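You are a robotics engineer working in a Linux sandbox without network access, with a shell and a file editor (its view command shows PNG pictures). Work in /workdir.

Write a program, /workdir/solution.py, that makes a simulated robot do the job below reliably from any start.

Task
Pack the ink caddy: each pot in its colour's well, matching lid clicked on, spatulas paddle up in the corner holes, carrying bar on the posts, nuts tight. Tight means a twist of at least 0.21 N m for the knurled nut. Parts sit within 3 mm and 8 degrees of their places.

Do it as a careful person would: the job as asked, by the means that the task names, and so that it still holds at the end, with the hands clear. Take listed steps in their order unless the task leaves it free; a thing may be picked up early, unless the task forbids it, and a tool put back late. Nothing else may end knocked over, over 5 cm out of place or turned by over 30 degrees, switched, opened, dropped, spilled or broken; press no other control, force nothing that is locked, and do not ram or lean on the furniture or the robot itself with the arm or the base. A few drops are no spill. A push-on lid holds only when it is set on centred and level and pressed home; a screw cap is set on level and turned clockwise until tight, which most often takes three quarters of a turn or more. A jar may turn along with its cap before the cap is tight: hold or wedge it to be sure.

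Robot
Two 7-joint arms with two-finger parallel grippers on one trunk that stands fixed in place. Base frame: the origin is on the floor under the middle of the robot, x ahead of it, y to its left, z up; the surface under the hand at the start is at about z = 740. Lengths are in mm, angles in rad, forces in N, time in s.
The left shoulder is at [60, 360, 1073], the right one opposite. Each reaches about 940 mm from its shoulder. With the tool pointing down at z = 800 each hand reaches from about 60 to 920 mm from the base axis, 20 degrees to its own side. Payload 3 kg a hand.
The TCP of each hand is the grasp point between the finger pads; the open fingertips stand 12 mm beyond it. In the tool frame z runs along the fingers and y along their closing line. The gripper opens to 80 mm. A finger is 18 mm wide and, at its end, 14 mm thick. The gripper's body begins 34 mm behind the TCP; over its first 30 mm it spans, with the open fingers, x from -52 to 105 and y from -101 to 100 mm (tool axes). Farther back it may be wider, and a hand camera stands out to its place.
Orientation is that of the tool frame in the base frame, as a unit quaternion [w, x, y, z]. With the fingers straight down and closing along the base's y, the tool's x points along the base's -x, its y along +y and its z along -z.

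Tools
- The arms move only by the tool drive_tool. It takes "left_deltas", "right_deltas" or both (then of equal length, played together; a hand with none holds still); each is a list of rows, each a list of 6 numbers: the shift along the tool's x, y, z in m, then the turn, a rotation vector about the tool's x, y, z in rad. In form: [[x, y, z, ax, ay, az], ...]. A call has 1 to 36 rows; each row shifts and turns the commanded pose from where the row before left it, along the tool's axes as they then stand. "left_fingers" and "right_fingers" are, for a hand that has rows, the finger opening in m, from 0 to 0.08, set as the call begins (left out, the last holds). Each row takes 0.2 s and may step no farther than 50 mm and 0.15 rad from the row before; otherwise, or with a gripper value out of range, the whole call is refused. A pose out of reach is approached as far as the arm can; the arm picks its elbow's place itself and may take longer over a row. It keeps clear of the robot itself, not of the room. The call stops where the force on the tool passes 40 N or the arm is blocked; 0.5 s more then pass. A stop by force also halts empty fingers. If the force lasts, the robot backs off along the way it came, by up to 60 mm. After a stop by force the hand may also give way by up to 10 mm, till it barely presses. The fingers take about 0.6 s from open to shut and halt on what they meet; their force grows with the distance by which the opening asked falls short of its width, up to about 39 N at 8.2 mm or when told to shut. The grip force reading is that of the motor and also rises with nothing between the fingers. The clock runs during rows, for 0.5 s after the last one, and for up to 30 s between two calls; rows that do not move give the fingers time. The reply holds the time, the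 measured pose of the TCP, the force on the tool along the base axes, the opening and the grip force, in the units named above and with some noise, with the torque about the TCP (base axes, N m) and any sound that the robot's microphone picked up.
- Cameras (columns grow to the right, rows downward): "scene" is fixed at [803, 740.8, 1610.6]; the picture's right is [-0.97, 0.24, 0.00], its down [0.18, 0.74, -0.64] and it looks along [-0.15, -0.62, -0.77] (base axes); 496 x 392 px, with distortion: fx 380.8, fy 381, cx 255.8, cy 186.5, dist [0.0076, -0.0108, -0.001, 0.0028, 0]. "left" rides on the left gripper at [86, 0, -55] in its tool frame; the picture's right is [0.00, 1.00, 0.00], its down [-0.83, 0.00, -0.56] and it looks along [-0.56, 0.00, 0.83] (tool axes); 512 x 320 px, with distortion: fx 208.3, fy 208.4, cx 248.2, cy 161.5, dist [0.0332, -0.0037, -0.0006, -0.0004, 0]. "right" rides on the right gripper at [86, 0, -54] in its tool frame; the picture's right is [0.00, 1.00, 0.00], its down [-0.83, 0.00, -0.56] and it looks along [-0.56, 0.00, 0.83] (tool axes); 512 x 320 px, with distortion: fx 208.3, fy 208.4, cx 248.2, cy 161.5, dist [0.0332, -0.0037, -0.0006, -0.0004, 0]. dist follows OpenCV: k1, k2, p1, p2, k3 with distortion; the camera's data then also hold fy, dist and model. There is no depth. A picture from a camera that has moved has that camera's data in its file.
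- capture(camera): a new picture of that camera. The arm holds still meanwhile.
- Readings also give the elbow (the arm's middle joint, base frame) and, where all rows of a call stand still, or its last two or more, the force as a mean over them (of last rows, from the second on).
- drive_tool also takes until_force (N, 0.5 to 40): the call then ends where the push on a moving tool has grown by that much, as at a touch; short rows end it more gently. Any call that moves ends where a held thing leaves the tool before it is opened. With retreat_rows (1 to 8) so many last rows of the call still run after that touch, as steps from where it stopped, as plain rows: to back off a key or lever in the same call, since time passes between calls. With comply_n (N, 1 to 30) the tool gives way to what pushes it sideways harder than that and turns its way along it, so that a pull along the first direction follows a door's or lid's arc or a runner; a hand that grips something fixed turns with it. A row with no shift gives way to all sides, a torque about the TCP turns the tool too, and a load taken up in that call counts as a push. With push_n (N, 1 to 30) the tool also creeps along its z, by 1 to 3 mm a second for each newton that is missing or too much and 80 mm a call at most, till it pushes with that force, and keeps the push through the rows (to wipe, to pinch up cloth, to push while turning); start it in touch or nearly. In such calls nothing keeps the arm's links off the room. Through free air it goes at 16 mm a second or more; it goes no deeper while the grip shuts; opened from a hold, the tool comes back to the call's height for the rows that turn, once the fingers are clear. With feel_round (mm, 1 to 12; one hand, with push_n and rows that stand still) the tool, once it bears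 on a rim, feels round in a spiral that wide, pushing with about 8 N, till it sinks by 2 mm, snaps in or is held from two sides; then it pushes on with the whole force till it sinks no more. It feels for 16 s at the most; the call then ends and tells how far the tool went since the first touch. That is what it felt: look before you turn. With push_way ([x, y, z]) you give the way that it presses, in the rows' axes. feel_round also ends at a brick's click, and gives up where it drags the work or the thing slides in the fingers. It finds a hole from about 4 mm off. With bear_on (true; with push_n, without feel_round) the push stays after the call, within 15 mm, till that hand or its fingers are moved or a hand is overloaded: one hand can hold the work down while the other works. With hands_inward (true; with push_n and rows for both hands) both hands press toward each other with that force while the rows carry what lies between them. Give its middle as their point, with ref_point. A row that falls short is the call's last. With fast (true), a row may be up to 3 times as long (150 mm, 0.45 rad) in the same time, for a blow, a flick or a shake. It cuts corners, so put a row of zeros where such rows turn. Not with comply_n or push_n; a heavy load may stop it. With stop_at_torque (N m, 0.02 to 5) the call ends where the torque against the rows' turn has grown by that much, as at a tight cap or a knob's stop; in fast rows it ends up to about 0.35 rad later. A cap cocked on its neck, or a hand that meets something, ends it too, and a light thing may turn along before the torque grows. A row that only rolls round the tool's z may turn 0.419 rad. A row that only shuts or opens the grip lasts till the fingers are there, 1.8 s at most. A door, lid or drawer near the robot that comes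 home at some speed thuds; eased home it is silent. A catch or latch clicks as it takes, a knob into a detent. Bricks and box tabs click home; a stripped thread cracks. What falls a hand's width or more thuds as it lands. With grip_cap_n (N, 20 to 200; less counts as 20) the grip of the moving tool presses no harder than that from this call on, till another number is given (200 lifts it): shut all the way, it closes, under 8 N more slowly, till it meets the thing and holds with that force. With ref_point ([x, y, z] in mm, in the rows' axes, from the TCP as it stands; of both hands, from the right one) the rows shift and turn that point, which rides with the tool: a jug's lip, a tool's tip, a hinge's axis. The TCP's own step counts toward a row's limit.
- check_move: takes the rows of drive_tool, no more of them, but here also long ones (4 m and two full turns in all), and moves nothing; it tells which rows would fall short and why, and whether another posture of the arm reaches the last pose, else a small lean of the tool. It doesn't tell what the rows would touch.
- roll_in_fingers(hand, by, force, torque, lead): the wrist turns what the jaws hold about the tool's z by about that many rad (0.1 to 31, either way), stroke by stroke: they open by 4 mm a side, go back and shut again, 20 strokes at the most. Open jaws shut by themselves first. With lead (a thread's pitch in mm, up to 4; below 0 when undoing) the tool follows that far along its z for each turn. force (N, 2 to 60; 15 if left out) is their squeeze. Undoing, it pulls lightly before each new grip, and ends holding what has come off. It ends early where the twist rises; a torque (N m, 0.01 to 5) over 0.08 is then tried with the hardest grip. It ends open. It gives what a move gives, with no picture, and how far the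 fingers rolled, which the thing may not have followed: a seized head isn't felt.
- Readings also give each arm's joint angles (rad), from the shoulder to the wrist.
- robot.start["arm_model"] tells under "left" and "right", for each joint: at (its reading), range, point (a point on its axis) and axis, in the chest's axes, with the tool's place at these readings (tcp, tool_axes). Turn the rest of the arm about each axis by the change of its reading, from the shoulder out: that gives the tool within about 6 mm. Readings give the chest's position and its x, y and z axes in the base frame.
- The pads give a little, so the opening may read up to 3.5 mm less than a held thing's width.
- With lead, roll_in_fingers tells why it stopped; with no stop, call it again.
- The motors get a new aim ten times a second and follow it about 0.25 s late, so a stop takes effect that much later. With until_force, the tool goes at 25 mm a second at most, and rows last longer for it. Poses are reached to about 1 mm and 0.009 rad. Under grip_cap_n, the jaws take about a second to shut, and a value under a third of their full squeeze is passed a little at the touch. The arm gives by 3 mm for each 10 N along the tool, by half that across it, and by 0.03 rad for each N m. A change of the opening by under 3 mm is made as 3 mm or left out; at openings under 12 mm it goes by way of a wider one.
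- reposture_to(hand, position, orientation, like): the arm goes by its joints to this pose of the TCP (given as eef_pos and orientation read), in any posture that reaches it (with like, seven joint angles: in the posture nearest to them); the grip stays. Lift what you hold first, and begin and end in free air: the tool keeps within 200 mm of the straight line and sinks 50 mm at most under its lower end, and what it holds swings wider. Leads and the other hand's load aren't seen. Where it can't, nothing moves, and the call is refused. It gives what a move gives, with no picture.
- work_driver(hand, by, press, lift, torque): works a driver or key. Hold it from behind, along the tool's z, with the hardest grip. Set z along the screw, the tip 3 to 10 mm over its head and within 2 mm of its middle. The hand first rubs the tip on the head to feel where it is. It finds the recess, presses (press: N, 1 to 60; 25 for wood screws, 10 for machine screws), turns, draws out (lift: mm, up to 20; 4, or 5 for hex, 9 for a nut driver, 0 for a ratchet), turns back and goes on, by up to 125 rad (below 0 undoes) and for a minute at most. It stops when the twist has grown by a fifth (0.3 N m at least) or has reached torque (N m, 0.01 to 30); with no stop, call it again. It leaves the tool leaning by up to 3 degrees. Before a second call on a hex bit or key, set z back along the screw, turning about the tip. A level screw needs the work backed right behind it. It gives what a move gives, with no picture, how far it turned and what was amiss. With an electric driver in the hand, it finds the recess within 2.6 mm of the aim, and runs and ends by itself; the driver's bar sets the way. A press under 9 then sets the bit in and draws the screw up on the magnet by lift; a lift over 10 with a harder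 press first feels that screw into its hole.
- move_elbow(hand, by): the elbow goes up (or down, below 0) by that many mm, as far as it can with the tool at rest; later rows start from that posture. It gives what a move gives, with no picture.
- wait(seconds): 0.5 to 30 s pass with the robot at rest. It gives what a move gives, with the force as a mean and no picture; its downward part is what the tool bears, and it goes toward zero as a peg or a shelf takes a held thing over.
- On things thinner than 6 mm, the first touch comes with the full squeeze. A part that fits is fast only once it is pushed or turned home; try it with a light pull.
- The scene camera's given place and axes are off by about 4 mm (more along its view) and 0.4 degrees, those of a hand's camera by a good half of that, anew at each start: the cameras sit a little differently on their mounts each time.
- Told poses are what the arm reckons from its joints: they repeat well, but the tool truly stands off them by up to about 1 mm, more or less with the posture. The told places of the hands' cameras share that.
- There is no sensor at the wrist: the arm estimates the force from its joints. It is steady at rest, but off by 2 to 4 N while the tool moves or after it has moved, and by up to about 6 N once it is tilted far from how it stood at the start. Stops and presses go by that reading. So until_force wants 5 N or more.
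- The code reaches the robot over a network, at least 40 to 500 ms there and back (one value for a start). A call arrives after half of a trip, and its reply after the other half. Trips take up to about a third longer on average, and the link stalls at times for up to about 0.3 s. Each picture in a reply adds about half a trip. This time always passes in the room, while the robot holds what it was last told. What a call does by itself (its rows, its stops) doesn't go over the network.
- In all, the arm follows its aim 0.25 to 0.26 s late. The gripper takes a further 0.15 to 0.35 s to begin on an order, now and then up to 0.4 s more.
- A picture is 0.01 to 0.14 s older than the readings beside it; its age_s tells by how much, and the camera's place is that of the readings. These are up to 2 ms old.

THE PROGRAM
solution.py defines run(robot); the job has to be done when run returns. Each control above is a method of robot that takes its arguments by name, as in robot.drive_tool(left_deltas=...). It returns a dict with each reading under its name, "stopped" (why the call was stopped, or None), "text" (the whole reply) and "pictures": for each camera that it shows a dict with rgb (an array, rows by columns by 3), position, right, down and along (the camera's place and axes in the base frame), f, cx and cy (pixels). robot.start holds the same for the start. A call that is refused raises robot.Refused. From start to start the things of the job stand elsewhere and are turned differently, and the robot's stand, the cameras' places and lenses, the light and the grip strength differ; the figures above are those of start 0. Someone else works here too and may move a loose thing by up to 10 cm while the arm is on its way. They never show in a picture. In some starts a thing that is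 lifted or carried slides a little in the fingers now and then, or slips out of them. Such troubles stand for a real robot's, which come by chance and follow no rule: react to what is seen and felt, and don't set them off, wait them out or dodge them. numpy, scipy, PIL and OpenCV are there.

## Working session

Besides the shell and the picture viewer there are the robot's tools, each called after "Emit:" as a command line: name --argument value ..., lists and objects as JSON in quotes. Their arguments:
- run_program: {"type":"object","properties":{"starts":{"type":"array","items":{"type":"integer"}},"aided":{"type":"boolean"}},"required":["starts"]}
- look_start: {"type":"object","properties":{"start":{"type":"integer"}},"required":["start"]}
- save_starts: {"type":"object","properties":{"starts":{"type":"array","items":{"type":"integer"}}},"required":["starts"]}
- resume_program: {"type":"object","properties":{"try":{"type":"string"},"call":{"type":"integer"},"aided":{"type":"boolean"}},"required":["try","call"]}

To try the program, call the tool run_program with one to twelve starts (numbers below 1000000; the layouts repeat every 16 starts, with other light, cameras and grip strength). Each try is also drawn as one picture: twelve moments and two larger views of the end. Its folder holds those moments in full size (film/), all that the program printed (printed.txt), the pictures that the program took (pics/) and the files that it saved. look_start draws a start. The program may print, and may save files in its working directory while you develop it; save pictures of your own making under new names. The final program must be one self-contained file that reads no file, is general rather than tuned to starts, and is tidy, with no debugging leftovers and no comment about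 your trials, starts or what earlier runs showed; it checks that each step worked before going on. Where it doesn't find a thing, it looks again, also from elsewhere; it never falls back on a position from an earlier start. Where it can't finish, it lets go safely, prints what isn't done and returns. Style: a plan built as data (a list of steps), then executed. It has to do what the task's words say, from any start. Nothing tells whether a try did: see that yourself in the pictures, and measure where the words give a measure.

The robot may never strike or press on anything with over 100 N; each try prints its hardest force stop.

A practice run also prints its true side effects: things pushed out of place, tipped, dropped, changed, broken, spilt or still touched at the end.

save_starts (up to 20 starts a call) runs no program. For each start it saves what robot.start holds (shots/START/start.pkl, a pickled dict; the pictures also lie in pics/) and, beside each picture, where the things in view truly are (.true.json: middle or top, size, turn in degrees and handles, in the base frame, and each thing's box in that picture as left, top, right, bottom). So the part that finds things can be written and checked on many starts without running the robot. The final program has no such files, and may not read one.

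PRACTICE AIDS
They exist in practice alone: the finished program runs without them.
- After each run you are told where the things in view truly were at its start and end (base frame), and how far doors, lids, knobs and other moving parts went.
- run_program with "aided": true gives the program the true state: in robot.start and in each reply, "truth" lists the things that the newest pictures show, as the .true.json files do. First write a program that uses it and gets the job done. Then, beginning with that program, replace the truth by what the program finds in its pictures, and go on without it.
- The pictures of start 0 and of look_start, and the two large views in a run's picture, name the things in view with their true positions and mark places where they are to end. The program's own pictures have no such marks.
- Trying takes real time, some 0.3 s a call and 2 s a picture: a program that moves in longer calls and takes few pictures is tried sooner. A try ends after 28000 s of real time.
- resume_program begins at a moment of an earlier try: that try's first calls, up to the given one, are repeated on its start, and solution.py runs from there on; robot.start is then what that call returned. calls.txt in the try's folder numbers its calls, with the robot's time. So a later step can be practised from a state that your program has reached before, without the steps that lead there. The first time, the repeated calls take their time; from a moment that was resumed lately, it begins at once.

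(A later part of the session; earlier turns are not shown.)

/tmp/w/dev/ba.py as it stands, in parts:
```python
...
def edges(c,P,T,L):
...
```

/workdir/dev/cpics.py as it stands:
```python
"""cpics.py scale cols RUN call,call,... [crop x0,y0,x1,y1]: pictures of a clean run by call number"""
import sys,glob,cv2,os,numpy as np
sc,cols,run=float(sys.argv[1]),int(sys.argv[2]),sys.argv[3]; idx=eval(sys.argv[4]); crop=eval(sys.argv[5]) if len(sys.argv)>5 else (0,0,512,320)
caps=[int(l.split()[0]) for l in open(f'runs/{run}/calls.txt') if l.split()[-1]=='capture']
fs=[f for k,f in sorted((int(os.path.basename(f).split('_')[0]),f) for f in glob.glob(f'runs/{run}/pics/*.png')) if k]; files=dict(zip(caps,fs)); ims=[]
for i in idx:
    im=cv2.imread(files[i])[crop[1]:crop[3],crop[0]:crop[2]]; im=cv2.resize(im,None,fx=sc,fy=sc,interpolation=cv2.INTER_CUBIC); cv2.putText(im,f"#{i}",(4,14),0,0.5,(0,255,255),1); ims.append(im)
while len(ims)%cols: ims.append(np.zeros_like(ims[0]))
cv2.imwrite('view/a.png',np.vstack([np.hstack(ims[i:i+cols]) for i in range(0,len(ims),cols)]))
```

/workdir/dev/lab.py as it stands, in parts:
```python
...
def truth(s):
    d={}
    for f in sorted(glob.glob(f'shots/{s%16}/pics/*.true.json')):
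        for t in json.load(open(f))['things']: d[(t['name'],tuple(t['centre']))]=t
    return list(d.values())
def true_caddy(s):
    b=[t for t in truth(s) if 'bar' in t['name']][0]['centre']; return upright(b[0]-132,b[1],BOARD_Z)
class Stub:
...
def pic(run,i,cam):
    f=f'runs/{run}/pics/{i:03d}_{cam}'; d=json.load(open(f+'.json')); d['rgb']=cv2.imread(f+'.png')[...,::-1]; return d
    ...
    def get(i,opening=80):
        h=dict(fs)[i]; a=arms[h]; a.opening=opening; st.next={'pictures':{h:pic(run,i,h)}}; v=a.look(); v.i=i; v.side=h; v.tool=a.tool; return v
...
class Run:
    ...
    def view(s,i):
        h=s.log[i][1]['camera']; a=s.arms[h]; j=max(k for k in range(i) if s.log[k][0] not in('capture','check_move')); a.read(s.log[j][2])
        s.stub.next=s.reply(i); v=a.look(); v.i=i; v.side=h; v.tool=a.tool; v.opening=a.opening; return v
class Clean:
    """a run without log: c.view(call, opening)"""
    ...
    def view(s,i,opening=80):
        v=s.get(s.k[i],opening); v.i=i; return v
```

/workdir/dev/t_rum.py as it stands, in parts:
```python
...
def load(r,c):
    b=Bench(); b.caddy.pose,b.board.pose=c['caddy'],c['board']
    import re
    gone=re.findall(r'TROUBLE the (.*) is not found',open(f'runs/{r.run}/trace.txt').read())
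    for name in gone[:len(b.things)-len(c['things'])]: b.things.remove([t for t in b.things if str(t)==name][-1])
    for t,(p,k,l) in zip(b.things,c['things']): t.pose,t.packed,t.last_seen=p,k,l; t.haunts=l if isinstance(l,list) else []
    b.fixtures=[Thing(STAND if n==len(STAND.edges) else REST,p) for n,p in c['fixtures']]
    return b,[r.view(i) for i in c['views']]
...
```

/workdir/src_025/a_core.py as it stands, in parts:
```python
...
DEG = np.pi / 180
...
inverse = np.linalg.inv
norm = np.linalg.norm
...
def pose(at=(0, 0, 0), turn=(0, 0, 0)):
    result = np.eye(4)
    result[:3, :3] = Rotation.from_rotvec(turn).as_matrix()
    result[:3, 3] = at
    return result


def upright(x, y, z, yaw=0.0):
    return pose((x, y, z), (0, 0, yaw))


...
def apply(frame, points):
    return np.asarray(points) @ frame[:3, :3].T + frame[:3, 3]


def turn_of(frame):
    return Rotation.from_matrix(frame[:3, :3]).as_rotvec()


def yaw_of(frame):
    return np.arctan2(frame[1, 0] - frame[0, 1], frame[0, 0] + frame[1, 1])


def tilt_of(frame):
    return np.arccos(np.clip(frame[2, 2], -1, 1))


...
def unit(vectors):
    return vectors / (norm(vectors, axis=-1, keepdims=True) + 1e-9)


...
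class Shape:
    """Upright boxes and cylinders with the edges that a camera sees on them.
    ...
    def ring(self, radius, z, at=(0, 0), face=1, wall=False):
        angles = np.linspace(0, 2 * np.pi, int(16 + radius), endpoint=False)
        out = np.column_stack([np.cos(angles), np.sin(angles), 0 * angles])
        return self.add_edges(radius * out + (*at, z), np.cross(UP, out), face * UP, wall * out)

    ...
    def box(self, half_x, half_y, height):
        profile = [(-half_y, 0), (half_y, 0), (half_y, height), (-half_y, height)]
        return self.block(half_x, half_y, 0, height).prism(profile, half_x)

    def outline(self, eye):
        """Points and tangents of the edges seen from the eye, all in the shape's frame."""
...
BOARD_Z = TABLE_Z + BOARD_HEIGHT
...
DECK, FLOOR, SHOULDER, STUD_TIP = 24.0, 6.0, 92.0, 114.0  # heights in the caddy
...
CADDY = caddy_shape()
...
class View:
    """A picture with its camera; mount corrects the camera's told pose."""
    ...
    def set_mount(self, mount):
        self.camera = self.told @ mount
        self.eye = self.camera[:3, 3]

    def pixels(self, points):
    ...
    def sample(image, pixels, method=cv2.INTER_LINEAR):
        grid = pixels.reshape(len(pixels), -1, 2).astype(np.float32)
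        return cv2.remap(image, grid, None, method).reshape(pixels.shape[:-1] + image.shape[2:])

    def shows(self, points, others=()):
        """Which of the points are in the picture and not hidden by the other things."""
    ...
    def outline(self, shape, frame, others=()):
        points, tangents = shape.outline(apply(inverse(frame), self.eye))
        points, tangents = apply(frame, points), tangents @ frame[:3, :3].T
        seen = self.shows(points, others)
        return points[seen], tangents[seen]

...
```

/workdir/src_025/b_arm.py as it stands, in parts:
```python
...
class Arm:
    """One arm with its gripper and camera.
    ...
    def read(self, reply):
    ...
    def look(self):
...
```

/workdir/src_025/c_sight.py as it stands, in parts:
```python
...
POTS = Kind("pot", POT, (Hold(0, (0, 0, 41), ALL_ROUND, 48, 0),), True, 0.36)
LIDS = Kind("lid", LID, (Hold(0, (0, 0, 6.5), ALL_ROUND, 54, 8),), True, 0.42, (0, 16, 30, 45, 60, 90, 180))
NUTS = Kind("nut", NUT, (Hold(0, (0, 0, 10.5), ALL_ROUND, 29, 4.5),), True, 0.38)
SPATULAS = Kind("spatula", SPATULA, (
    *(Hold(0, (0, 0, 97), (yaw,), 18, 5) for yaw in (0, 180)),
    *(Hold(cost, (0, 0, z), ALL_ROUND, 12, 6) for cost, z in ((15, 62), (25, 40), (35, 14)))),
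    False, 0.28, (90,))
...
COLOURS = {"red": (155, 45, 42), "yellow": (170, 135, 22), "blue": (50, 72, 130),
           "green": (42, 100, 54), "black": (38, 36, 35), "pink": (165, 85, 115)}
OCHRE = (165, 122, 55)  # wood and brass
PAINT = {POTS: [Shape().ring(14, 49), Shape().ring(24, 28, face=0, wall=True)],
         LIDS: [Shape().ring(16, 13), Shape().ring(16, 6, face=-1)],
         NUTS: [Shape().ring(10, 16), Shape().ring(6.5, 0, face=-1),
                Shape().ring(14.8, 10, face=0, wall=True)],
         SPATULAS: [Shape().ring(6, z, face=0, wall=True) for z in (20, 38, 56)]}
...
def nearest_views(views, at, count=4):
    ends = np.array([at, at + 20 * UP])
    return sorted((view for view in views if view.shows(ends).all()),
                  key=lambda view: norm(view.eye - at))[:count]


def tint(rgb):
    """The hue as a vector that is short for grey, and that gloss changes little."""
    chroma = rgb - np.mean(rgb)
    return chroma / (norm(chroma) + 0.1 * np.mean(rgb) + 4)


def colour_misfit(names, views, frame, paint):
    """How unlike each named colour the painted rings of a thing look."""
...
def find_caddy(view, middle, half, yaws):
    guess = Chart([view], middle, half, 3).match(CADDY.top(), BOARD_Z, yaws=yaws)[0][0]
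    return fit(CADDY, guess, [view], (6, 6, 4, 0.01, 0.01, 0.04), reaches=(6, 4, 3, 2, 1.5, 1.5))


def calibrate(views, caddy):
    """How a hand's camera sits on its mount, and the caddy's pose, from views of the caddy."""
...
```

View /workdir/view/a.png

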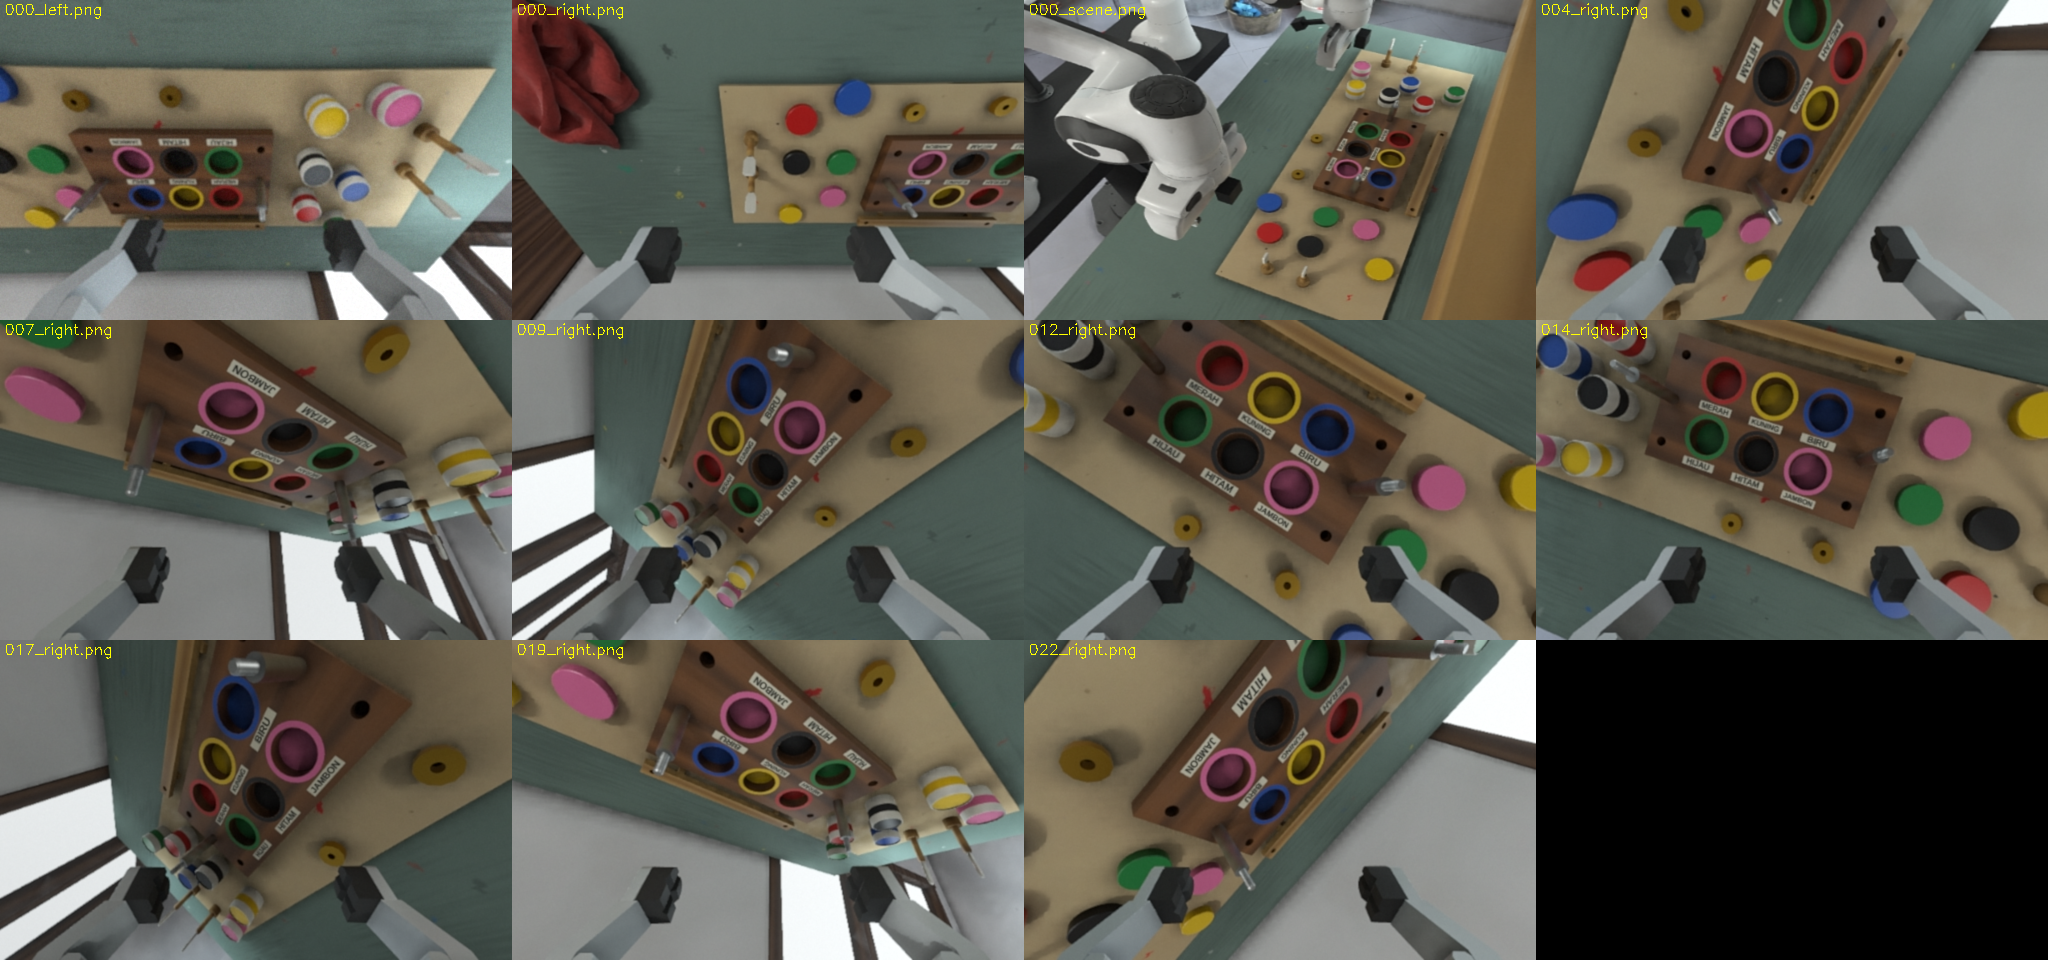

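```bash
cd /workdir && cat > dev/t_208.py <<'E'
exec(open('dev/lab.py').read())
def P(f): return f"[{f[0,3]:.1f} {f[1,3]:.1f} {f[2,3]:.1f} y{yaw_of(f)/DEG:.1f} t{tilt_of(f)/DEG:.1f}]"
run='025_start208'; start=pickle.load(open('shots/0/start.pkl','rb')); st=Stub(start); a=Arm(st,'right')
print('true',P(true_caddy(208)))
for c in ('scene','left','right'):
    v=View(pic(run,0,c)); f=find_caddy(v,(650,0),(450,650),np.arange(0,360,4)*DEG); print(c,P(f.pose),round(f.support,2),f.count)
vs=[]
for i in (4,7,9,12,14,17,19,22):
    st.next={'pictures':{'right':pic(run,i,'right')}}; v=a.look(); v.i=i; vs.append(v)
    out=[]
    for yaw in (0,np.pi):
        f=find_caddy(v,true_caddy(208)[:2,3],(200,200),[yaw]); out.append(f"{P(f.pose)} s{f.support:.2f} n{f.count}")
    f=find_caddy(v,true_caddy(208)[:2,3],(300,350),np.arange(0,360,4)*DEG)
    print(i,*out,'| any',P(f.pose),round(f.support,2))
E
python3 dev/t_208.py; python3 dev/cpics.py 1 4 025_start211 "3,11,13,15,38,40,230,297,321,323,371,373"
```

```text
true [751.0 110.0 752.0 y0.0 t0.0]
scene [748.8 106.4 750.6 y0.1 t0.2] 0.72 884
left [750.6 106.9 750.6 y-0.3 t0.2] 0.63 885
right [750.9 110.6 753.1 y0.0 t0.3] 0.72 750
4 [749.7 109.3 754.2 y-0.0 t0.4] s0.74 n738 [757.6 109.3 754.3 y180.0 t0.5] s0.59 n742 | any [749.7 109.3 754.2 y-0.0 t0.4] 0.74
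7 [749.5 108.1 753.8 y-0.3 t0.4] s0.71 n864 [757.4 108.1 753.8 y179.7 t0.4] s0.57 n868 | any [749.5 108.1 753.8 y-0.3 t0.5] 0.71
9 [750.6 106.7 754.4 y-0.1 t0.2] s0.73 n833 [758.5 106.6 754.5 y179.9 t0.1] s0.57 n827 | any [750.6 106.7 754.4 y-0.1 t0.2] 0.73
12 [752.1 106.0 754.0 y-0.2 t0.2] s0.76 n808 [752.3 105.7 753.7 y179.9 t0.0] s0.41 n808 | any [752.1 106.0 754.0 y-0.2 t0.2] 0.76
14 [751.8 106.1 754.3 y-0.1 t0.1] s0.73 n854 [751.9 105.9 754.1 y179.9 t0.2] s0.42 n854 | any [751.8 106.1 754.3 y-0.1 t0.1] 0.73
17 [750.6 106.5 753.8 y-0.3 t0.0] s0.72 n266 [675.0 106.7 753.9 y179.7 t0.2] s0.19 n701 | any [674.5 106.9 753.1 y179.7 t0.3] 0.18
19 [749.7 107.8 753.9 y-0.2 t0.5] s0.72 n863 [757.6 107.7 754.0 y179.8 t0.4] s0.58 n866 | any [749.7 107.8 753.9 y-0.2 t0.5] 0.72
22 [749.5 109.3 754.2 y-0.1 t0.4] s0.75 n776 [757.5 109.2 754.3 y179.9 t0.5] s0.56 n805 | any [749.5 109.3 754.2 y-0.1 t0.4] 0.75
```

View /workdir/view/a.png

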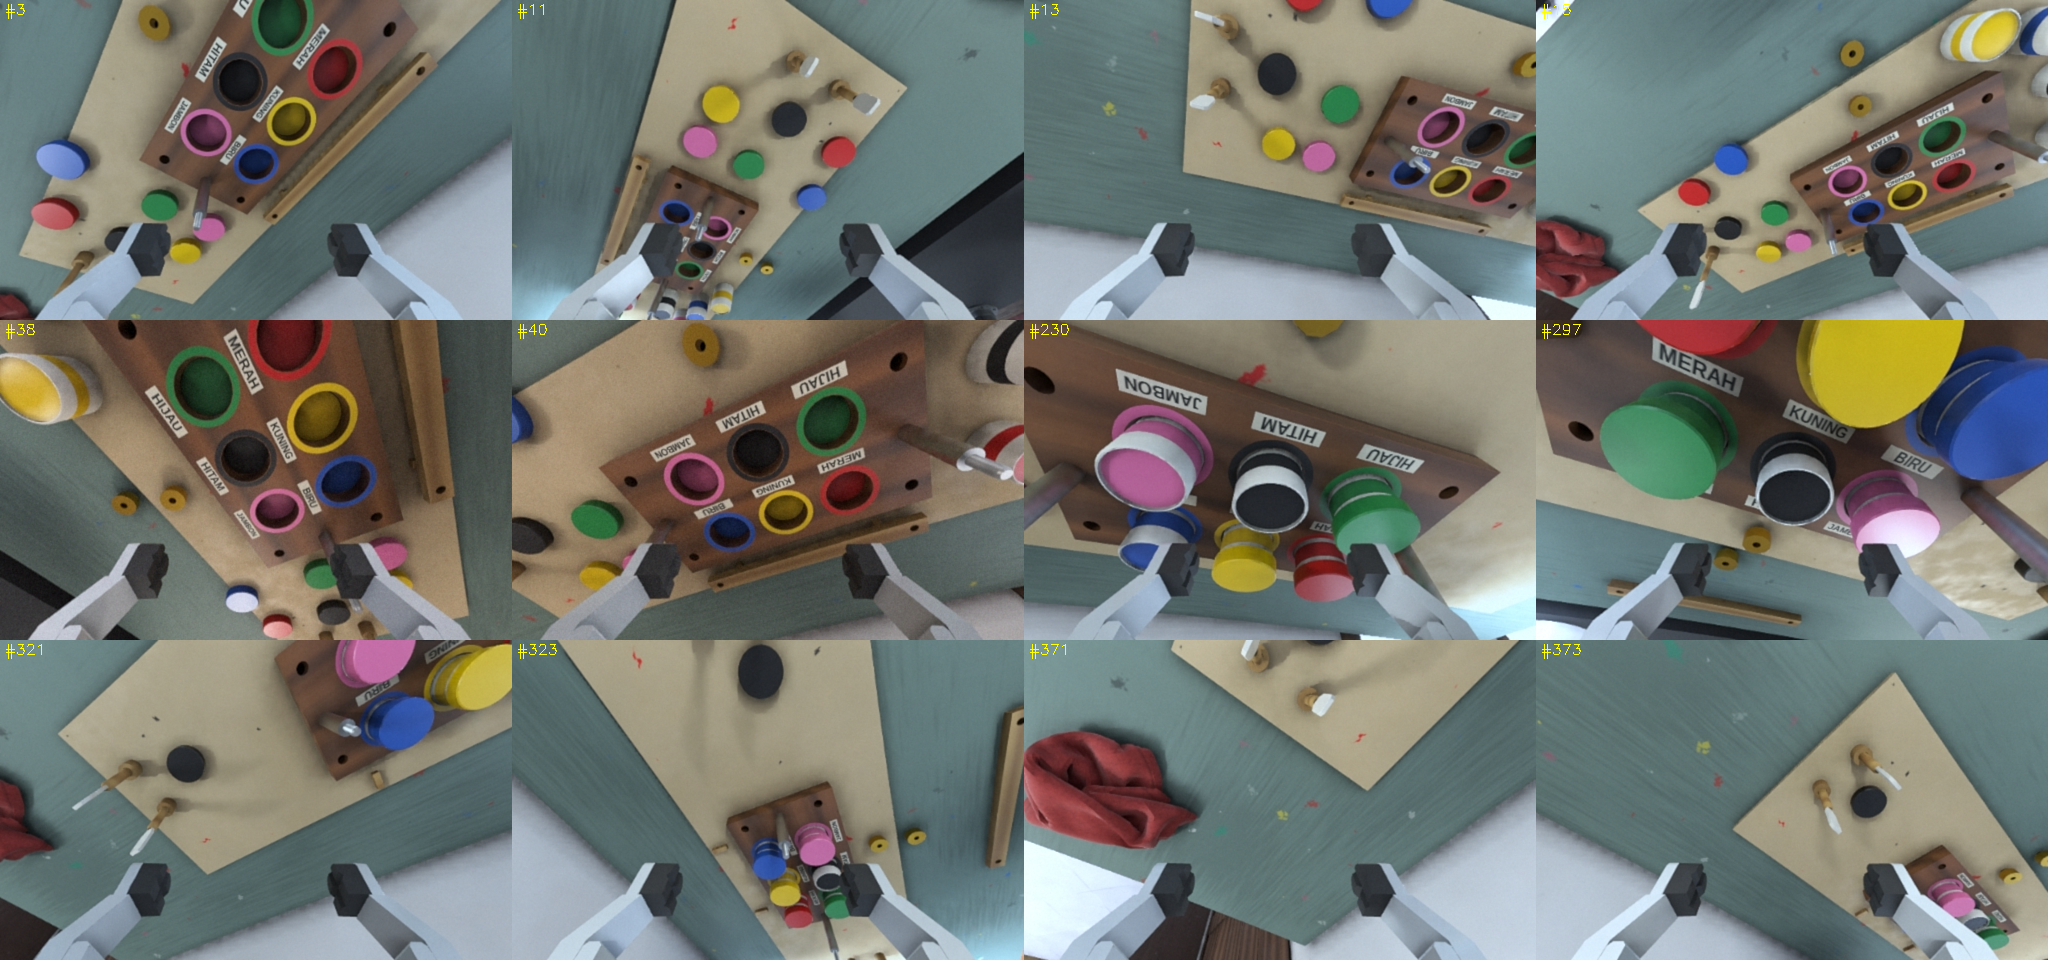

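```bash
cd /workdir && cat >> dev/t_208.py <<'E'
_ls=least_squares
def least_squares(f,x):
    s=_ls(f,x); print('cost',round(s.cost,1),'prior',round(.5*(s.x**2).sum(),1),'x',s.x); return s
for g in (vs[:4],vs[4:]):
    for v in g: v.set_mount(np.eye(4))
    for f in (pose((748.8,106.4,752)),pose((750.9,110.6,752)),upright(757.6,109.3,752,np.pi)):
        for v in g: v.set_mount(np.eye(4))
        try: m,c=calibrate(g,f); print('ok',P(c))
        except Trouble as e: print(e)
E
python3 dev/t_208.py | tail -12
cat > dev/t_211.py <<'E'
exec(open('dev/lab.py').read())
def P(f): return f"[{f[0,3]:.1f} {f[1,3]:.1f} {f[2,3]:.1f} y{yaw_of(f)/DEG:.1f} t{tilt_of(f)/DEG:.1f}]"
c=Clean('025_start211'); vs=[c.view(i) for i in sorted(c.k) if i<=30]
for t in truth(211):
    if 'lid' in t['name'] or 'ink pot' in t['name']:
        kind=LIDS if 'lid' in t['name'] else POTS; f=pose((*t['centre'][:2],BOARD_Z))
        print(t['name'].ljust(16),colour_misfit(list(COLOURS),vs,f,PAINT[kind]))
f=pose((604,-217,BOARD_Z))
for v in vs+[c.view(i) for i in (38,40,321,323,325,373)]:
    pts=apply(f,PAINT[LIDS][0].edges[:,0])
    if v.shows(pts).all():
        s=np.median(v.sample(v.rgb,v.pixels(pts)),axis=0); ring=apply(f,Shape().ring(45,0).edges[:,0]); print(v.i,v.side,s,tint(s),'board',np.median(v.sample(v.rgb,v.pixels(ring)),axis=0))
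print(tint(np.array(COLOURS['black'])),tint(np.array(COLOURS['blue'])))
E
python3 dev/t_211.py
```

```text
cost 78.8 prior 2.2 x [-0.39 -0.13  0.81 -0.03 -0.34  1.85  0.1   0.06  0.09 -0.2 ]
the views of the caddy disagree
cost 78.7 prior 2.2 x [-0.39 -0.13  0.81 -0.03 -0.34  1.84  0.03 -0.08  0.09 -0.2 ]
the views of the caddy disagree
cost 557.9 prior 17.5 x [-0.07 -2.14  0.75 -2.96  0.34 -1.    0.    0.03 -4.47  0.13]
the views of the caddy disagree
cost 53.6 prior 1.7 x [ 0.09  0.04  0.82  0.22 -1.14  1.03  0.1   0.07  0.42 -0.17]
the views of the caddy disagree
cost 54.0 prior 1.6 x [ 0.1   0.04  0.81  0.22 -1.14  1.03  0.03 -0.07  0.43 -0.17]
the views of the caddy disagree
cost 281.5 prior 4.9 x [-1.2  -0.67  0.14  0.17  1.76  0.94  0.07  0.03  1.99  0.  ]
the views of the caddy disagree
red ink pot      [0.02 0.7  1.58 1.54 0.68 0.33]
yellow ink pot   [0.68 0.02 1.7  1.13 0.69 0.93]
blue ink pot     [1.57 1.68 0.06 1.15 1.01 1.33]
green ink pot    [1.52 1.16 1.11 0.1  0.89 1.52]
black ink pot    [0.81 0.83 0.88 0.9  0.22 0.72]
pink ink pot     [0.46 1.02 1.26 1.54 0.64 0.11]
red lid          [0.09 0.72 1.5  1.49 0.62 0.26]
yellow lid       [0.77 0.1  1.7  1.06 0.71 1.02]
blue lid         [1.51 1.66 0.1  1.21 0.97 1.26]
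green lid        [1.6  1.24 1.1  0.13 0.95 1.58]
black lid        [1.22 1.29 0.42 0.91 0.61 1.02]
3 right [51.16 59.19 69.14] [-0.38 -0.03  0.41] board [121.15 131.38 119.95]
9 right [148.67 164.72 181.77] [-0.37 -0.01  0.38] board [151.06 146.   135.25]
11 right [39.98 44.18 50.07] [-0.3  -0.04  0.34] board [155.94 148.66 124.97]
13 right [35.71 38.69 43.77] [-0.27 -0.05  0.32] board [156.61 149.16 124.94]
15 right [42.01 44.45 48.49] [-0.23 -0.04  0.27] board [169.   161.   134.56]
22 left [62.21 60.43 58.2 ] [ 0.15  0.01 -0.16] board [156.3  136.23 106.88]
38 left [61.08 57.98 56.79] [ 0.19 -0.05 -0.14] board [144.81 128.2  107.11]
321 right [36.65 39.98 43.42] [-0.26 -0.    0.27] board [155.05 148.6  125.38]
323 right [35.9  39.39 43.56] [-0.28 -0.02  0.29] board [157.64 150.19 127.26]
325 right [45.23 49.05 53.73] [-0.27 -0.02  0.29] board [160.93 154.94 132.09]
373 right [37.95 42.01 48.02] [-0.31 -0.04  0.35] board [152.25 147.7  124.38]
[ 0.17 -0.03 -0.14] [-0.48 -0.17  0.65]
```

```bash
cd /workdir && nproc && ls dev && cat > dev/t_cal.py <<'E'
"""calibration costs and colour samples of all stored surveys -> dev/cal.pkl"""
import os; os.environ['OMP_NUM_THREADS']=os.environ['OPENBLAS_NUM_THREADS']='1'
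exec(open('dev/lab.py').read()); cv2.setNumThreads(1)
from multiprocessing import Pool
_ls=least_squares; last=[]
def least_squares(f,x):
    s=_ls(f,x); last[:]=[s.cost,s.x]; s.cost=0; return s
def one(run):
    s=int(run.split('start')[1]); start=pickle.load(open(f'shots/{s%16}/start.pkl','rb')); st=Stub(start); out={}
    fs=sorted((int(os.path.basename(f).split('_')[0]),f.split('_')[-1][:-4]) for f in glob.glob(f'runs/{run}/pics/*.png') if 'scene' not in f); fs=[f for f in fs if f[0]]
    for h in ('right','left'):
        a=Arm(st,h); ids=[i for i,c in fs[:22] if c==h][:7]; vs=[]
        if len(ids)<4: continue
        for i in ids: st.next={'pictures':{h:pic(run,i,h)}}; vs.append(a.look())
        try: m,c=calibrate(vs[:4],true_caddy(s))
        except Trouble as e: out[h]=str(e); continue
        cost,x=last
        for v in vs: v.set_mount(np.eye(4))
        try: calibrate(vs[:4],true_caddy(s)@upright(8,0,0,np.pi)); flip=last[0]
        except Trouble: flip=np.nan
        out[h]=dict(cost=cost,x=x,mount=m,caddy=c,ids=ids,flip=flip)
    return run,out
if __name__=='__main__':
    runs={}
    for d in sorted(glob.glob('runs/0*_start*')):
        r=d.split('/')[1]
        if int(r[:3])>=11 and len(glob.glob(d+'/pics/*.png'))>8: runs.setdefault(int(r.split('start')[1]),r)
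    res=dict(Pool().map(one,list(runs.values()))); pickle.dump(res,open('dev/cal.pkl','wb'))
    rows=[(o['cost'],r,h,o['flip'],norm((o['caddy']-true_caddy(int(r.split('start')[1])))[:2,3])) for r,d in res.items() for h,o in d.items() if not isinstance(o,str)]
    print(len(rows),[(r,h,o) for r,d in res.items() for h,o in d.items() if isinstance(o,str)])
    c=np.array([x[0] for x in rows]); print(np.percentile(c,[10,50,75,90,95,99,100])); print('flip',np.nanpercentile([x[3] for x in rows],[0,5,25,50,75]))
    for x in sorted(rows,reverse=True)[:14]: print(f"{x[0]:.0f}",x[1],int(x[1].split('start')[1])%16,x[2],f"flip {x[3]:.0f} err {x[4]:.1f}")
E
time python3 dev/t_cal.py
```

```text
2
ba.py
base0.py
build.sh
cam.py
cams.py
cpics.py
crop.py
drops.py
ends.py
f.sh
found.pkl
he.pkl
hook.py
joints.py
lab.py
mont.py
mounts.pkl
pics.py
replay.py
sect.py
shots.py
smoke.py
stats.py
sub.py
t_183.py
t_184.py
t_184b.py
t_196.py
t_208.py
t_211.py
t_b.py
t_bar.py
t_cad.py
t_cad2.py
t_cal.py
t_case.py
t_cmd.py
t_cmd2.py
t_coarse.py
t_dbg.py
t_det.py
t_det2.py
t_dims.py
t_dims2.py
t_flip.py
t_graze.py
t_lean.py
t_lying.py
t_nuts.py
t_och.py
t_pin.py
t_plan.py
t_reach.py
t_route.py
t_rule.py
t_rum.py
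t_rum2.py
t_sp.py
t_sp2.py
t_sp3.py
t_stock.py
tags.py
tr.sh
views.pkl
x_survey.py
231 []
[ 2.14  4.64  6.8  11.76 14.32 39.51 78.62]
flip [  1.     2.13   4.12 302.12 653.15]
79 025_start208 0 right flip 713 err 2.0
53 014_start123 11 right flip 5 err 1.4
40 011_start106 10 right flip 44 err 1.3
39 014_start122 10 left flip 842 err 3.2
30 020_start178 2 left flip 16 err 0.7
19 014_start124 12 left flip 402 err 0.5
19 019_start160 0 right flip 19 err 2.4
18 020_start169 9 right flip nan err 1.2
18 025_start211 3 right flip 657 err 2.0
16 025_start211 3 left flip 646 err 0.9
16 016_start145 1 left flip nan err 0.4
15 014_start126 14 right flip 598 err 1.6
14 011_start100 4 right flip 647 err 2.2
14 020_start169 9 left flip 9 err 0.4
real	1m15.205s
user	2m11.245s
sys	0m3.470s
```

```bash
cd /workdir && cat > dev/t_cal2.py <<'E'
exec(open('dev/lab.py').read())
res=pickle.load(open('dev/cal.pkl','rb'))
def go(run,h,ids=None):
    s=int(run.split('start')[1]); st=Stub(pickle.load(open(f'shots/{s%16}/start.pkl','rb'))); a=Arm(st,h); caddy=true_caddy(s); S=[]
    for i in ids or res[run][h]['ids'][:4]:
        p=pic(run,i,h); st.next={'pictures':{h:p}}; v=a.look(); f=find_caddy(v,caddy[:2,3],(200,200),[0.]); pts=v.outline(CADDY,f.pose)[0]
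        S.append((v,apply(inverse(f.pose),pts),v.pixels(pts),v.focal.copy())); print('   ',i,f.pose[:3,3]-caddy[:3,3],turn_of(f.pose)/DEG,round(f.support,2),f.count,p.get('age_s'))
    for name,w in (('base',(0.3,0,0)),('z',(3,0,0)),('tilt',(.3,.02,0)),('focal',(.3,0,.02))):
        def misses(x,per=False):
            m=pose(3*x[:3],.005*x[3:6]); fr=caddy@pose(x[6:9]*(30,30,w[0]),x[9:12]*(w[1],w[1],.05)); parts=[x]
            for v,P,U,f0 in S:
                v.set_mount(m); v.focal=f0*(1+w[2]*x[12]); parts.append(8*(v.pixels(apply(fr,P))-U).ravel()/np.sqrt(len(P)))
            return [norm(p)/8 for p in parts[1:]] if per else np.hstack(parts)
        so=least_squares(misses,np.zeros(13)); print(run,h,name,round(so.cost,1),np.array(misses(so.x,True)),so.x[:6])
go('025_start208','right'); go('025_start208','right',[14,17,19,22]); go('014_start123','right'); go('011_start106','right'); go('014_start122','left'); go('020_start178','left')
E
python3 dev/t_cal2.py
```

```text
    4 [-1.31 -0.7   2.16] [-0.32  0.16 -0.02] 0.74 738 0.036
    7 [-1.51 -1.89  1.79] [-0.34 -0.29 -0.25] 0.71 864 0.037
    9 [-0.45 -3.34  2.41] [ 0.02 -0.19 -0.13] 0.73 833 0.015
    12 [ 1.13 -4.    2.  ] [-0.22  0.03 -0.15] 0.76 808 0.037
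025_start208 right base 78.6 [1.03 0.37 0.56 0.94] [-0.39 -0.13  0.81 -0.03 -0.34  1.85]
025_start208 right z 78.6 [1.02 0.36 0.58 0.94] [-0.39 -0.06  0.69 -0.02 -0.35  1.85]
025_start208 right tilt 75.6 [1.01 0.39 0.57 0.91] [-0.55 -0.03  0.85  0.14  0.29  0.56]
025_start208 right focal 75.9 [1.01 0.41 0.54 0.92] [-0.41 -0.07  0.16  0.1  -0.28  1.8 ]
    14 [ 0.83 -3.93  2.29] [-0.08  0.13 -0.11] 0.73 854 0.04
    17 [-0.42 -3.46  1.84] [ 0.01  0.03 -0.26] 0.72 266 0.029
    19 [-1.27 -2.2   1.93] [-0.37 -0.32 -0.22] 0.72 863 0.041
    22 [-1.46 -0.69  2.17] [-0.41  0.08 -0.05] 0.75 776 0.03
025_start208 right base 53.8 [0.78 0.54 0.41 0.75] [ 0.09  0.04  0.82  0.22 -1.13  1.02]
025_start208 right z 52.6 [0.75 0.48 0.45 0.77] [ 0.09  0.34  0.29  0.23 -1.15  1.18]
025_start208 right tilt 45.1 [0.75 0.51 0.41 0.62] [-0.07  0.19  0.89  0.47 -0.43 -0.62]
025_start208 right focal 53.6 [0.78 0.55 0.4  0.75] [ 0.09  0.03  0.96  0.18 -1.12  0.97]
    4 [-2.45 -2.5  -2.39] [-0.22  0.15  0.23] 0.8 738 0.097
    7 [ 2.84 -2.64 -0.82] [-0.19 -0.13  0.15] 0.78 860 0.099
    9 [ 0.95  1.49 -0.82] [ 0.17 -0.17  0.05] 0.82 840 0.125
    12 [-2.62  0.02 -1.87] [-0.03  0.27  0.11] 0.83 786 0.118
014_start123 right base 53.0 [0.89 0.63 0.34 0.55] [ 0.86 -0.42 -0.69 -0.77 -0.18  0.77]
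014_start123 right z 52.3 [0.88 0.6  0.33 0.57] [ 0.87 -0.17 -1.15 -0.75 -0.21  0.77]
014_start123 right tilt 52.4 [0.88 0.65 0.37 0.52] [ 0.85 -0.39 -0.67 -0.69 -0.13  0.64]
014_start123 right focal 52.5 [0.88 0.64 0.35 0.54] [ 0.85 -0.42 -0.92 -0.77 -0.13  0.71]
    4 [-0.81 -0.36  1.17] [0.13 0.22 0.15] 0.81 760 0.102
    7 [-1.06  1.17  1.6 ] [-0.06  0.16 -0.17] 0.76 879 0.11
    9 [-3.23  0.66  0.33] [ 0.   -0.08 -0.23] 0.78 850 0.107
    12 [-2.19 -2.89 -0.54] [ 0.1   0.04 -0.1 ] 0.82 845 0.115
011_start106 right base 39.7 [0.72 0.31 0.37 0.67] [-0.4  -0.98 -0.07 -0.76 -0.    0.18]
011_start106 right z 38.8 [0.73 0.35 0.32 0.64] [-0.42 -1.23  0.36 -0.81  0.05  0.14]
011_start106 right tilt 38.6 [0.7  0.31 0.37 0.65] [-0.28 -1.   -0.04 -0.78 -0.41  0.94]
011_start106 right focal 39.6 [0.72 0.32 0.37 0.67] [-0.4  -0.96 -0.2  -0.72  0.    0.17]
    23 [-0.07 -0.11 -0.74] [-0.15 -0.33 -0.26] 0.75 666 0.096
    26 [ 2.01 -2.27 -0.01] [-0.23 -0.32 -0.39] 0.74 854 0.087
    28 [-0.01 -5.95 -0.93] [-0.4  -0.1  -0.34] 0.74 836 0.068
    31 [-3.22 -4.33 -0.89] [-0.31  0.12 -0.31] 0.75 841 0.066
014_start122 left base 39.2 [0.74 0.38 0.33 0.64] [-0.46 -0.37 -0.41  0.69  0.04  0.36]
014_start122 left z 38.7 [0.73 0.38 0.33 0.63] [-0.46 -0.67  0.17  0.71  0.04  0.36]
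014_start122 left tilt 31.6 [0.66 0.4  0.31 0.53] [-0.48 -0.4  -0.46  0.61  0.09  0.34]
014_start122 left focal 37.1 [0.7  0.38 0.31 0.64] [-0.48 -0.34  0.01  0.76  0.1   0.35]
    23 [ 1.74 -0.67  1.04] [ 0.16 -0.01  0.16] 0.8 673 0.09
    26 [-1.95 -0.47  1.77] [ 0.05 -0.08  0.16] 0.8 845 0.118
    28 [-1.03  3.08  1.5 ] [-0.06  0.06  0.19] 0.8 823 0.096
    31 [2.23 1.25 2.6 ] [0.01 0.11 0.08] 0.8 807 0.104
020_start178 left base 29.7 [0.61 0.17 0.46 0.53] [ 0.77  0.2   0.87  0.13 -0.53  0.14]
020_start178 left z 29.0 [0.62 0.17 0.44 0.52] [ 0.77  0.55  0.22  0.14 -0.53  0.16]
020_start178 left tilt 28.7 [0.6  0.18 0.45 0.53] [ 0.72  0.16  0.85  0.05 -0.31 -0.29]
020_start178 left focal 26.4 [0.53 0.22 0.44 0.51] [ 0.73  0.22  1.34  0.19 -0.42  0.12]
```

```bash
cd /workdir && cat > dev/t_col.py <<'E'
"""colour samples per true thing, ring and view -> dev/col.pkl"""
exec(open('dev/lab.py').read())
res=pickle.load(open('dev/cal.pkl','rb'))
def survey_of(run):
    s=int(run.split('start')[1]); st=Stub(pickle.load(open(f'shots/{s%16}/start.pkl','rb'))); vs=[]
    for h,o in res[run].items():
        a=Arm(st,h); a.mount=o['mount']
        for k,i in enumerate(o['ids']):
            st.next={'pictures':{h:pic(run,i,h)}}; v=a.look(); v.i=i; v.side=h; v.k=k; vs.append(v)
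    return s,vs
if __name__=='__main__':
  out={}
  for run,d in res.items():
    if len(d)<2: continue
    s,vs=survey_of(run); cad=d['right']['caddy']; refs={}
    for h in d:
        ring=apply(cad,Shape().box(100,167,1).edges[:,0]*(1,1,0)); deck=apply(cad,[(x,y,DECK) for x in (-80,-40,-20,20,40,80) for y in (-148,-122,122,148)])
        refs[h]={n:np.median(np.vstack([v.sample(v.rgb,v.pixels(p[v.shows(p)])) for v in vs if v.side==h and v.k<4]),axis=0) for n,p in (('board',ring),('deck',deck))}
    things=[]; seen=set()
    for t in truth(s):
        n=t['name']; kind=LIDS if n.endswith(' lid') else POTS if 'ink pot' in n else NUTS if 'nut' in n else SPATULAS if 'spatula' in n else None
        if not kind or t['centre'][2]>812: continue
        h={LIDS:6.5,POTS:25,NUTS:8,SPATULAS:58}[kind]; f=pose(np.subtract(t['centre'],(0,0,h))); rings=[]
        for ring in PAINT[kind]:
            pts=apply(f,ring.edges[:,0]); nr=ring.edges[:,2:].sum(axis=1); sm=[]
            for v in nearest_views(vs,pts.mean(axis=0),5):
                ok=v.shows(pts)&((nr*unit(v.eye-pts)).sum(axis=1)>0.3)
                if ok.sum()>2: sm.append((v.side,np.median(v.sample(v.rgb,v.pixels(pts[ok])),axis=0)))
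            if sm: rings.append(sm)
        things.append((kind.name,n.split()[0] if kind in (POTS,LIDS) else None,rings))
    out[run]=(refs,things)
  pickle.dump(out,open('dev/col.pkl','wb')); print(len(out))
E
time python3 dev/t_col.py; cat > dev/t_col2.py <<'E'
exec(open('dev/lab.py').read())
D=pickle.load(open('dev/col.pkl','rb'))
for n in ('board','deck'):
    B=np.array([r[h][n] for r,_ in D.values() for h in r]); R=B/B.mean(axis=1,keepdims=True); print(n,np.median(B,axis=0),'ratio',np.median(R,axis=0),'sd',R.std(axis=0),R.min(axis=0),R.max(axis=0),'bright',np.percentile(B.mean(axis=1),[0,5,50,95,100]))
def study(label,wb,a,b):
    ref=np.median([r[h][wb]/r[h][wb].mean() for r,_ in D.values() for h in r],axis=0) if wb else None
    T=lambda c:(c-c.mean())/(norm(c-c.mean())+a*c.mean()+b); rows={}
    for run,(refs,things) in D.items():
        g={h:ref/(refs[h][wb]/refs[h][wb].mean()) if wb else 1 for h in refs}
        for kind,col,rings in things:
            for only in (None,'left','right'):
                rs=[[c*g[h] for h,c in sm if only in (None,h)] for sm in rings]; rs=[np.median(r,axis=0) for r in rs if len(r)>=(2 if only else 1)]
                if rs: rows.setdefault((kind,col),[]).append((run,rs))
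    print('==',label)
    for (kind,col),L in sorted(rows.items(),key=str):
        M=np.array([[np.mean([norm(T(c)-T(np.array(COLOURS.get(n,OCHRE),float))) for c in rs]) for n in list(COLOURS)+[None]] for _,rs in L])
        k=(list(COLOURS)+[None]).index(col); own=M[:,k]; oth=np.delete(M[:,:6],k,axis=1).min(axis=1) if col else own
        print(f"{kind:8}{str(col):7}",len(L),'own',np.percentile(own,[50,95,99,100]),'margin',np.percentile(oth-own,[0,1,5]),'mid',np.median([c for _,rs in L for c in rs[:1]],axis=0).round())
if __name__=='__main__':
    study('now',None,.1,4); study('board wb','board',.1,4); study('deck wb','deck',.1,4)
E
python3 dev/t_col2.py
```

```text
115
board [96.09 72.02 56.93] ratio [1.28 0.96 0.76] sd [0.04 0.02 0.03] [1.17 0.91 0.65] [1.4  1.01 0.84] bright [ 50.39  58.76  74.62  93.29 113.19]
deck [88.48 62.86 48.69] ratio [1.33 0.94 0.73] sd [0.04 0.01 0.03] [1.21 0.91 0.63] [1.43 0.98 0.82] bright [ 45.05  52.11  66.87  81.59 106.11]
== now
lid     black   230 own [0.14 0.42 0.58 0.61] margin [-0.19 -0.1   0.19] mid [42. 40. 39.]
lid     blue    233 own [0.03 0.08 0.17 0.19] margin [0.65 0.7  0.88] mid [ 58.  82. 152.]
lid     green   231 own [0.03 0.1  0.14 0.15] margin [0.71 0.74 0.81] mid [ 46. 110.  60.]
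lid     red     230 own [0.02 0.09 0.16 0.18] margin [0.02 0.16 0.21] mid [177.  51.  51.]
lid     yellow  265 own [0.02 0.1  0.14 0.16] margin [0.41 0.43 0.51] mid [182. 147.  22.]
pot     black   237 own [0.17 0.41 0.52 0.58] margin [-0.12  0.01  0.18] mid [37. 36. 36.]
pot     blue    258 own [0.06 0.24 0.63 0.83] margin [-0.53 -0.22  0.55] mid [ 52.  83. 155.]
pot     green   264 own [0.1  0.33 0.9  1.04] margin [-0.81 -0.61  0.32] mid [ 57. 125.  74.]
pot     pink    238 own [0.11 0.22 0.31 0.49] margin [-0.03 -0.01  0.05] mid [201. 115. 152.]
pot     red     258 own [0.02 0.07 0.37 0.82] margin [-0.34 -0.03  0.25] mid [158.  40.  40.]
pot     yellow  245 own [0.04 0.08 0.09 0.12] margin [0.54 0.56 0.57] mid [201. 168.  37.]
spatula None    952 own [0.13 0.35 0.57 0.89] margin [0. 0. 0.] mid [102.  76.  46.]
== board wb
lid     black   230 own [0.15 0.31 0.35 0.46] margin [0.1  0.22 0.28] mid [42. 39. 39.]
lid     blue    233 own [0.02 0.07 0.13 0.19] margin [0.66 0.77 0.92] mid [ 58.  81. 151.]
lid     green   231 own [0.03 0.08 0.1  0.13] margin [0.71 0.77 0.81] mid [ 46. 109.  60.]
lid     red     230 own [0.02 0.08 0.15 0.18] margin [0.12 0.15 0.22] mid [178.  51.  50.]
lid     yellow  265 own [0.04 0.09 0.15 0.18] margin [0.34 0.41 0.53] mid [179. 146.  22.]
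pot     black   237 own [0.17 0.29 0.36 0.38] margin [0.24 0.27 0.39] mid [37. 36. 37.]
pot     blue    258 own [0.06 0.22 0.62 0.73] margin [-0.35 -0.19  0.6 ] mid [ 52.  84. 157.]
pot     green   264 own [0.09 0.27 0.79 0.95] margin [-0.77 -0.45  0.41] mid [ 57. 125.  75.]
pot     pink    238 own [0.1  0.24 0.32 0.48] margin [0.05 0.05 0.13] mid [199. 116. 153.]
pot     red     258 own [0.02 0.07 0.44 0.63] margin [-0.32 -0.16  0.24] mid [158.  40.  40.]
pot     yellow  245 own [0.04 0.08 0.09 0.11] margin [0.46 0.52 0.56] mid [199. 169.  37.]
spatula None    952 own [0.14 0.37 0.57 0.64] margin [0. 0. 0.] mid [101.  76.  46.]
== deck wb
lid     black   230 own [0.15 0.37 0.39 0.42] margin [0.22 0.24 0.3 ] mid [41. 40. 40.]
lid     blue    233 own [0.03 0.08 0.13 0.19] margin [0.66 0.78 0.9 ] mid [ 59.  82. 153.]
lid     green   231 own [0.03 0.08 0.1  0.16] margin [0.71 0.81 0.83] mid [ 46. 110.  60.]
lid     red     230 own [0.02 0.08 0.14 0.19] margin [0.13 0.16 0.24] mid [176.  51.  50.]
lid     yellow  265 own [0.02 0.09 0.14 0.17] margin [0.37 0.42 0.54] mid [179. 146.  22.]
pot     black   237 own [0.14 0.23 0.27 0.35] margin [0.28 0.33 0.4 ] mid [37. 36. 37.]
pot     blue    258 own [0.06 0.2  0.81 0.89] margin [-0.69 -0.57  0.64] mid [ 52.  84. 154.]
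pot     green   264 own [0.09 0.31 0.84 1.02] margin [-0.84 -0.57  0.35] mid [ 58. 125.  74.]
pot     pink    238 own [0.1  0.23 0.36 0.47] margin [0.02 0.05 0.12] mid [203. 115. 152.]
pot     red     258 own [0.02 0.07 0.36 0.51] margin [-0.28 -0.02  0.27] mid [160.  40.  40.]
pot     yellow  245 own [0.03 0.07 0.08 0.09] margin [0.54 0.54 0.58] mid [202. 168.  36.]
spatula None    952 own [0.13 0.36 0.53 0.64] margin [0. 0. 0.] mid [102.  76.  46.]
real	0m31.450s
user	0m30.614s
sys	0m0.556s
```

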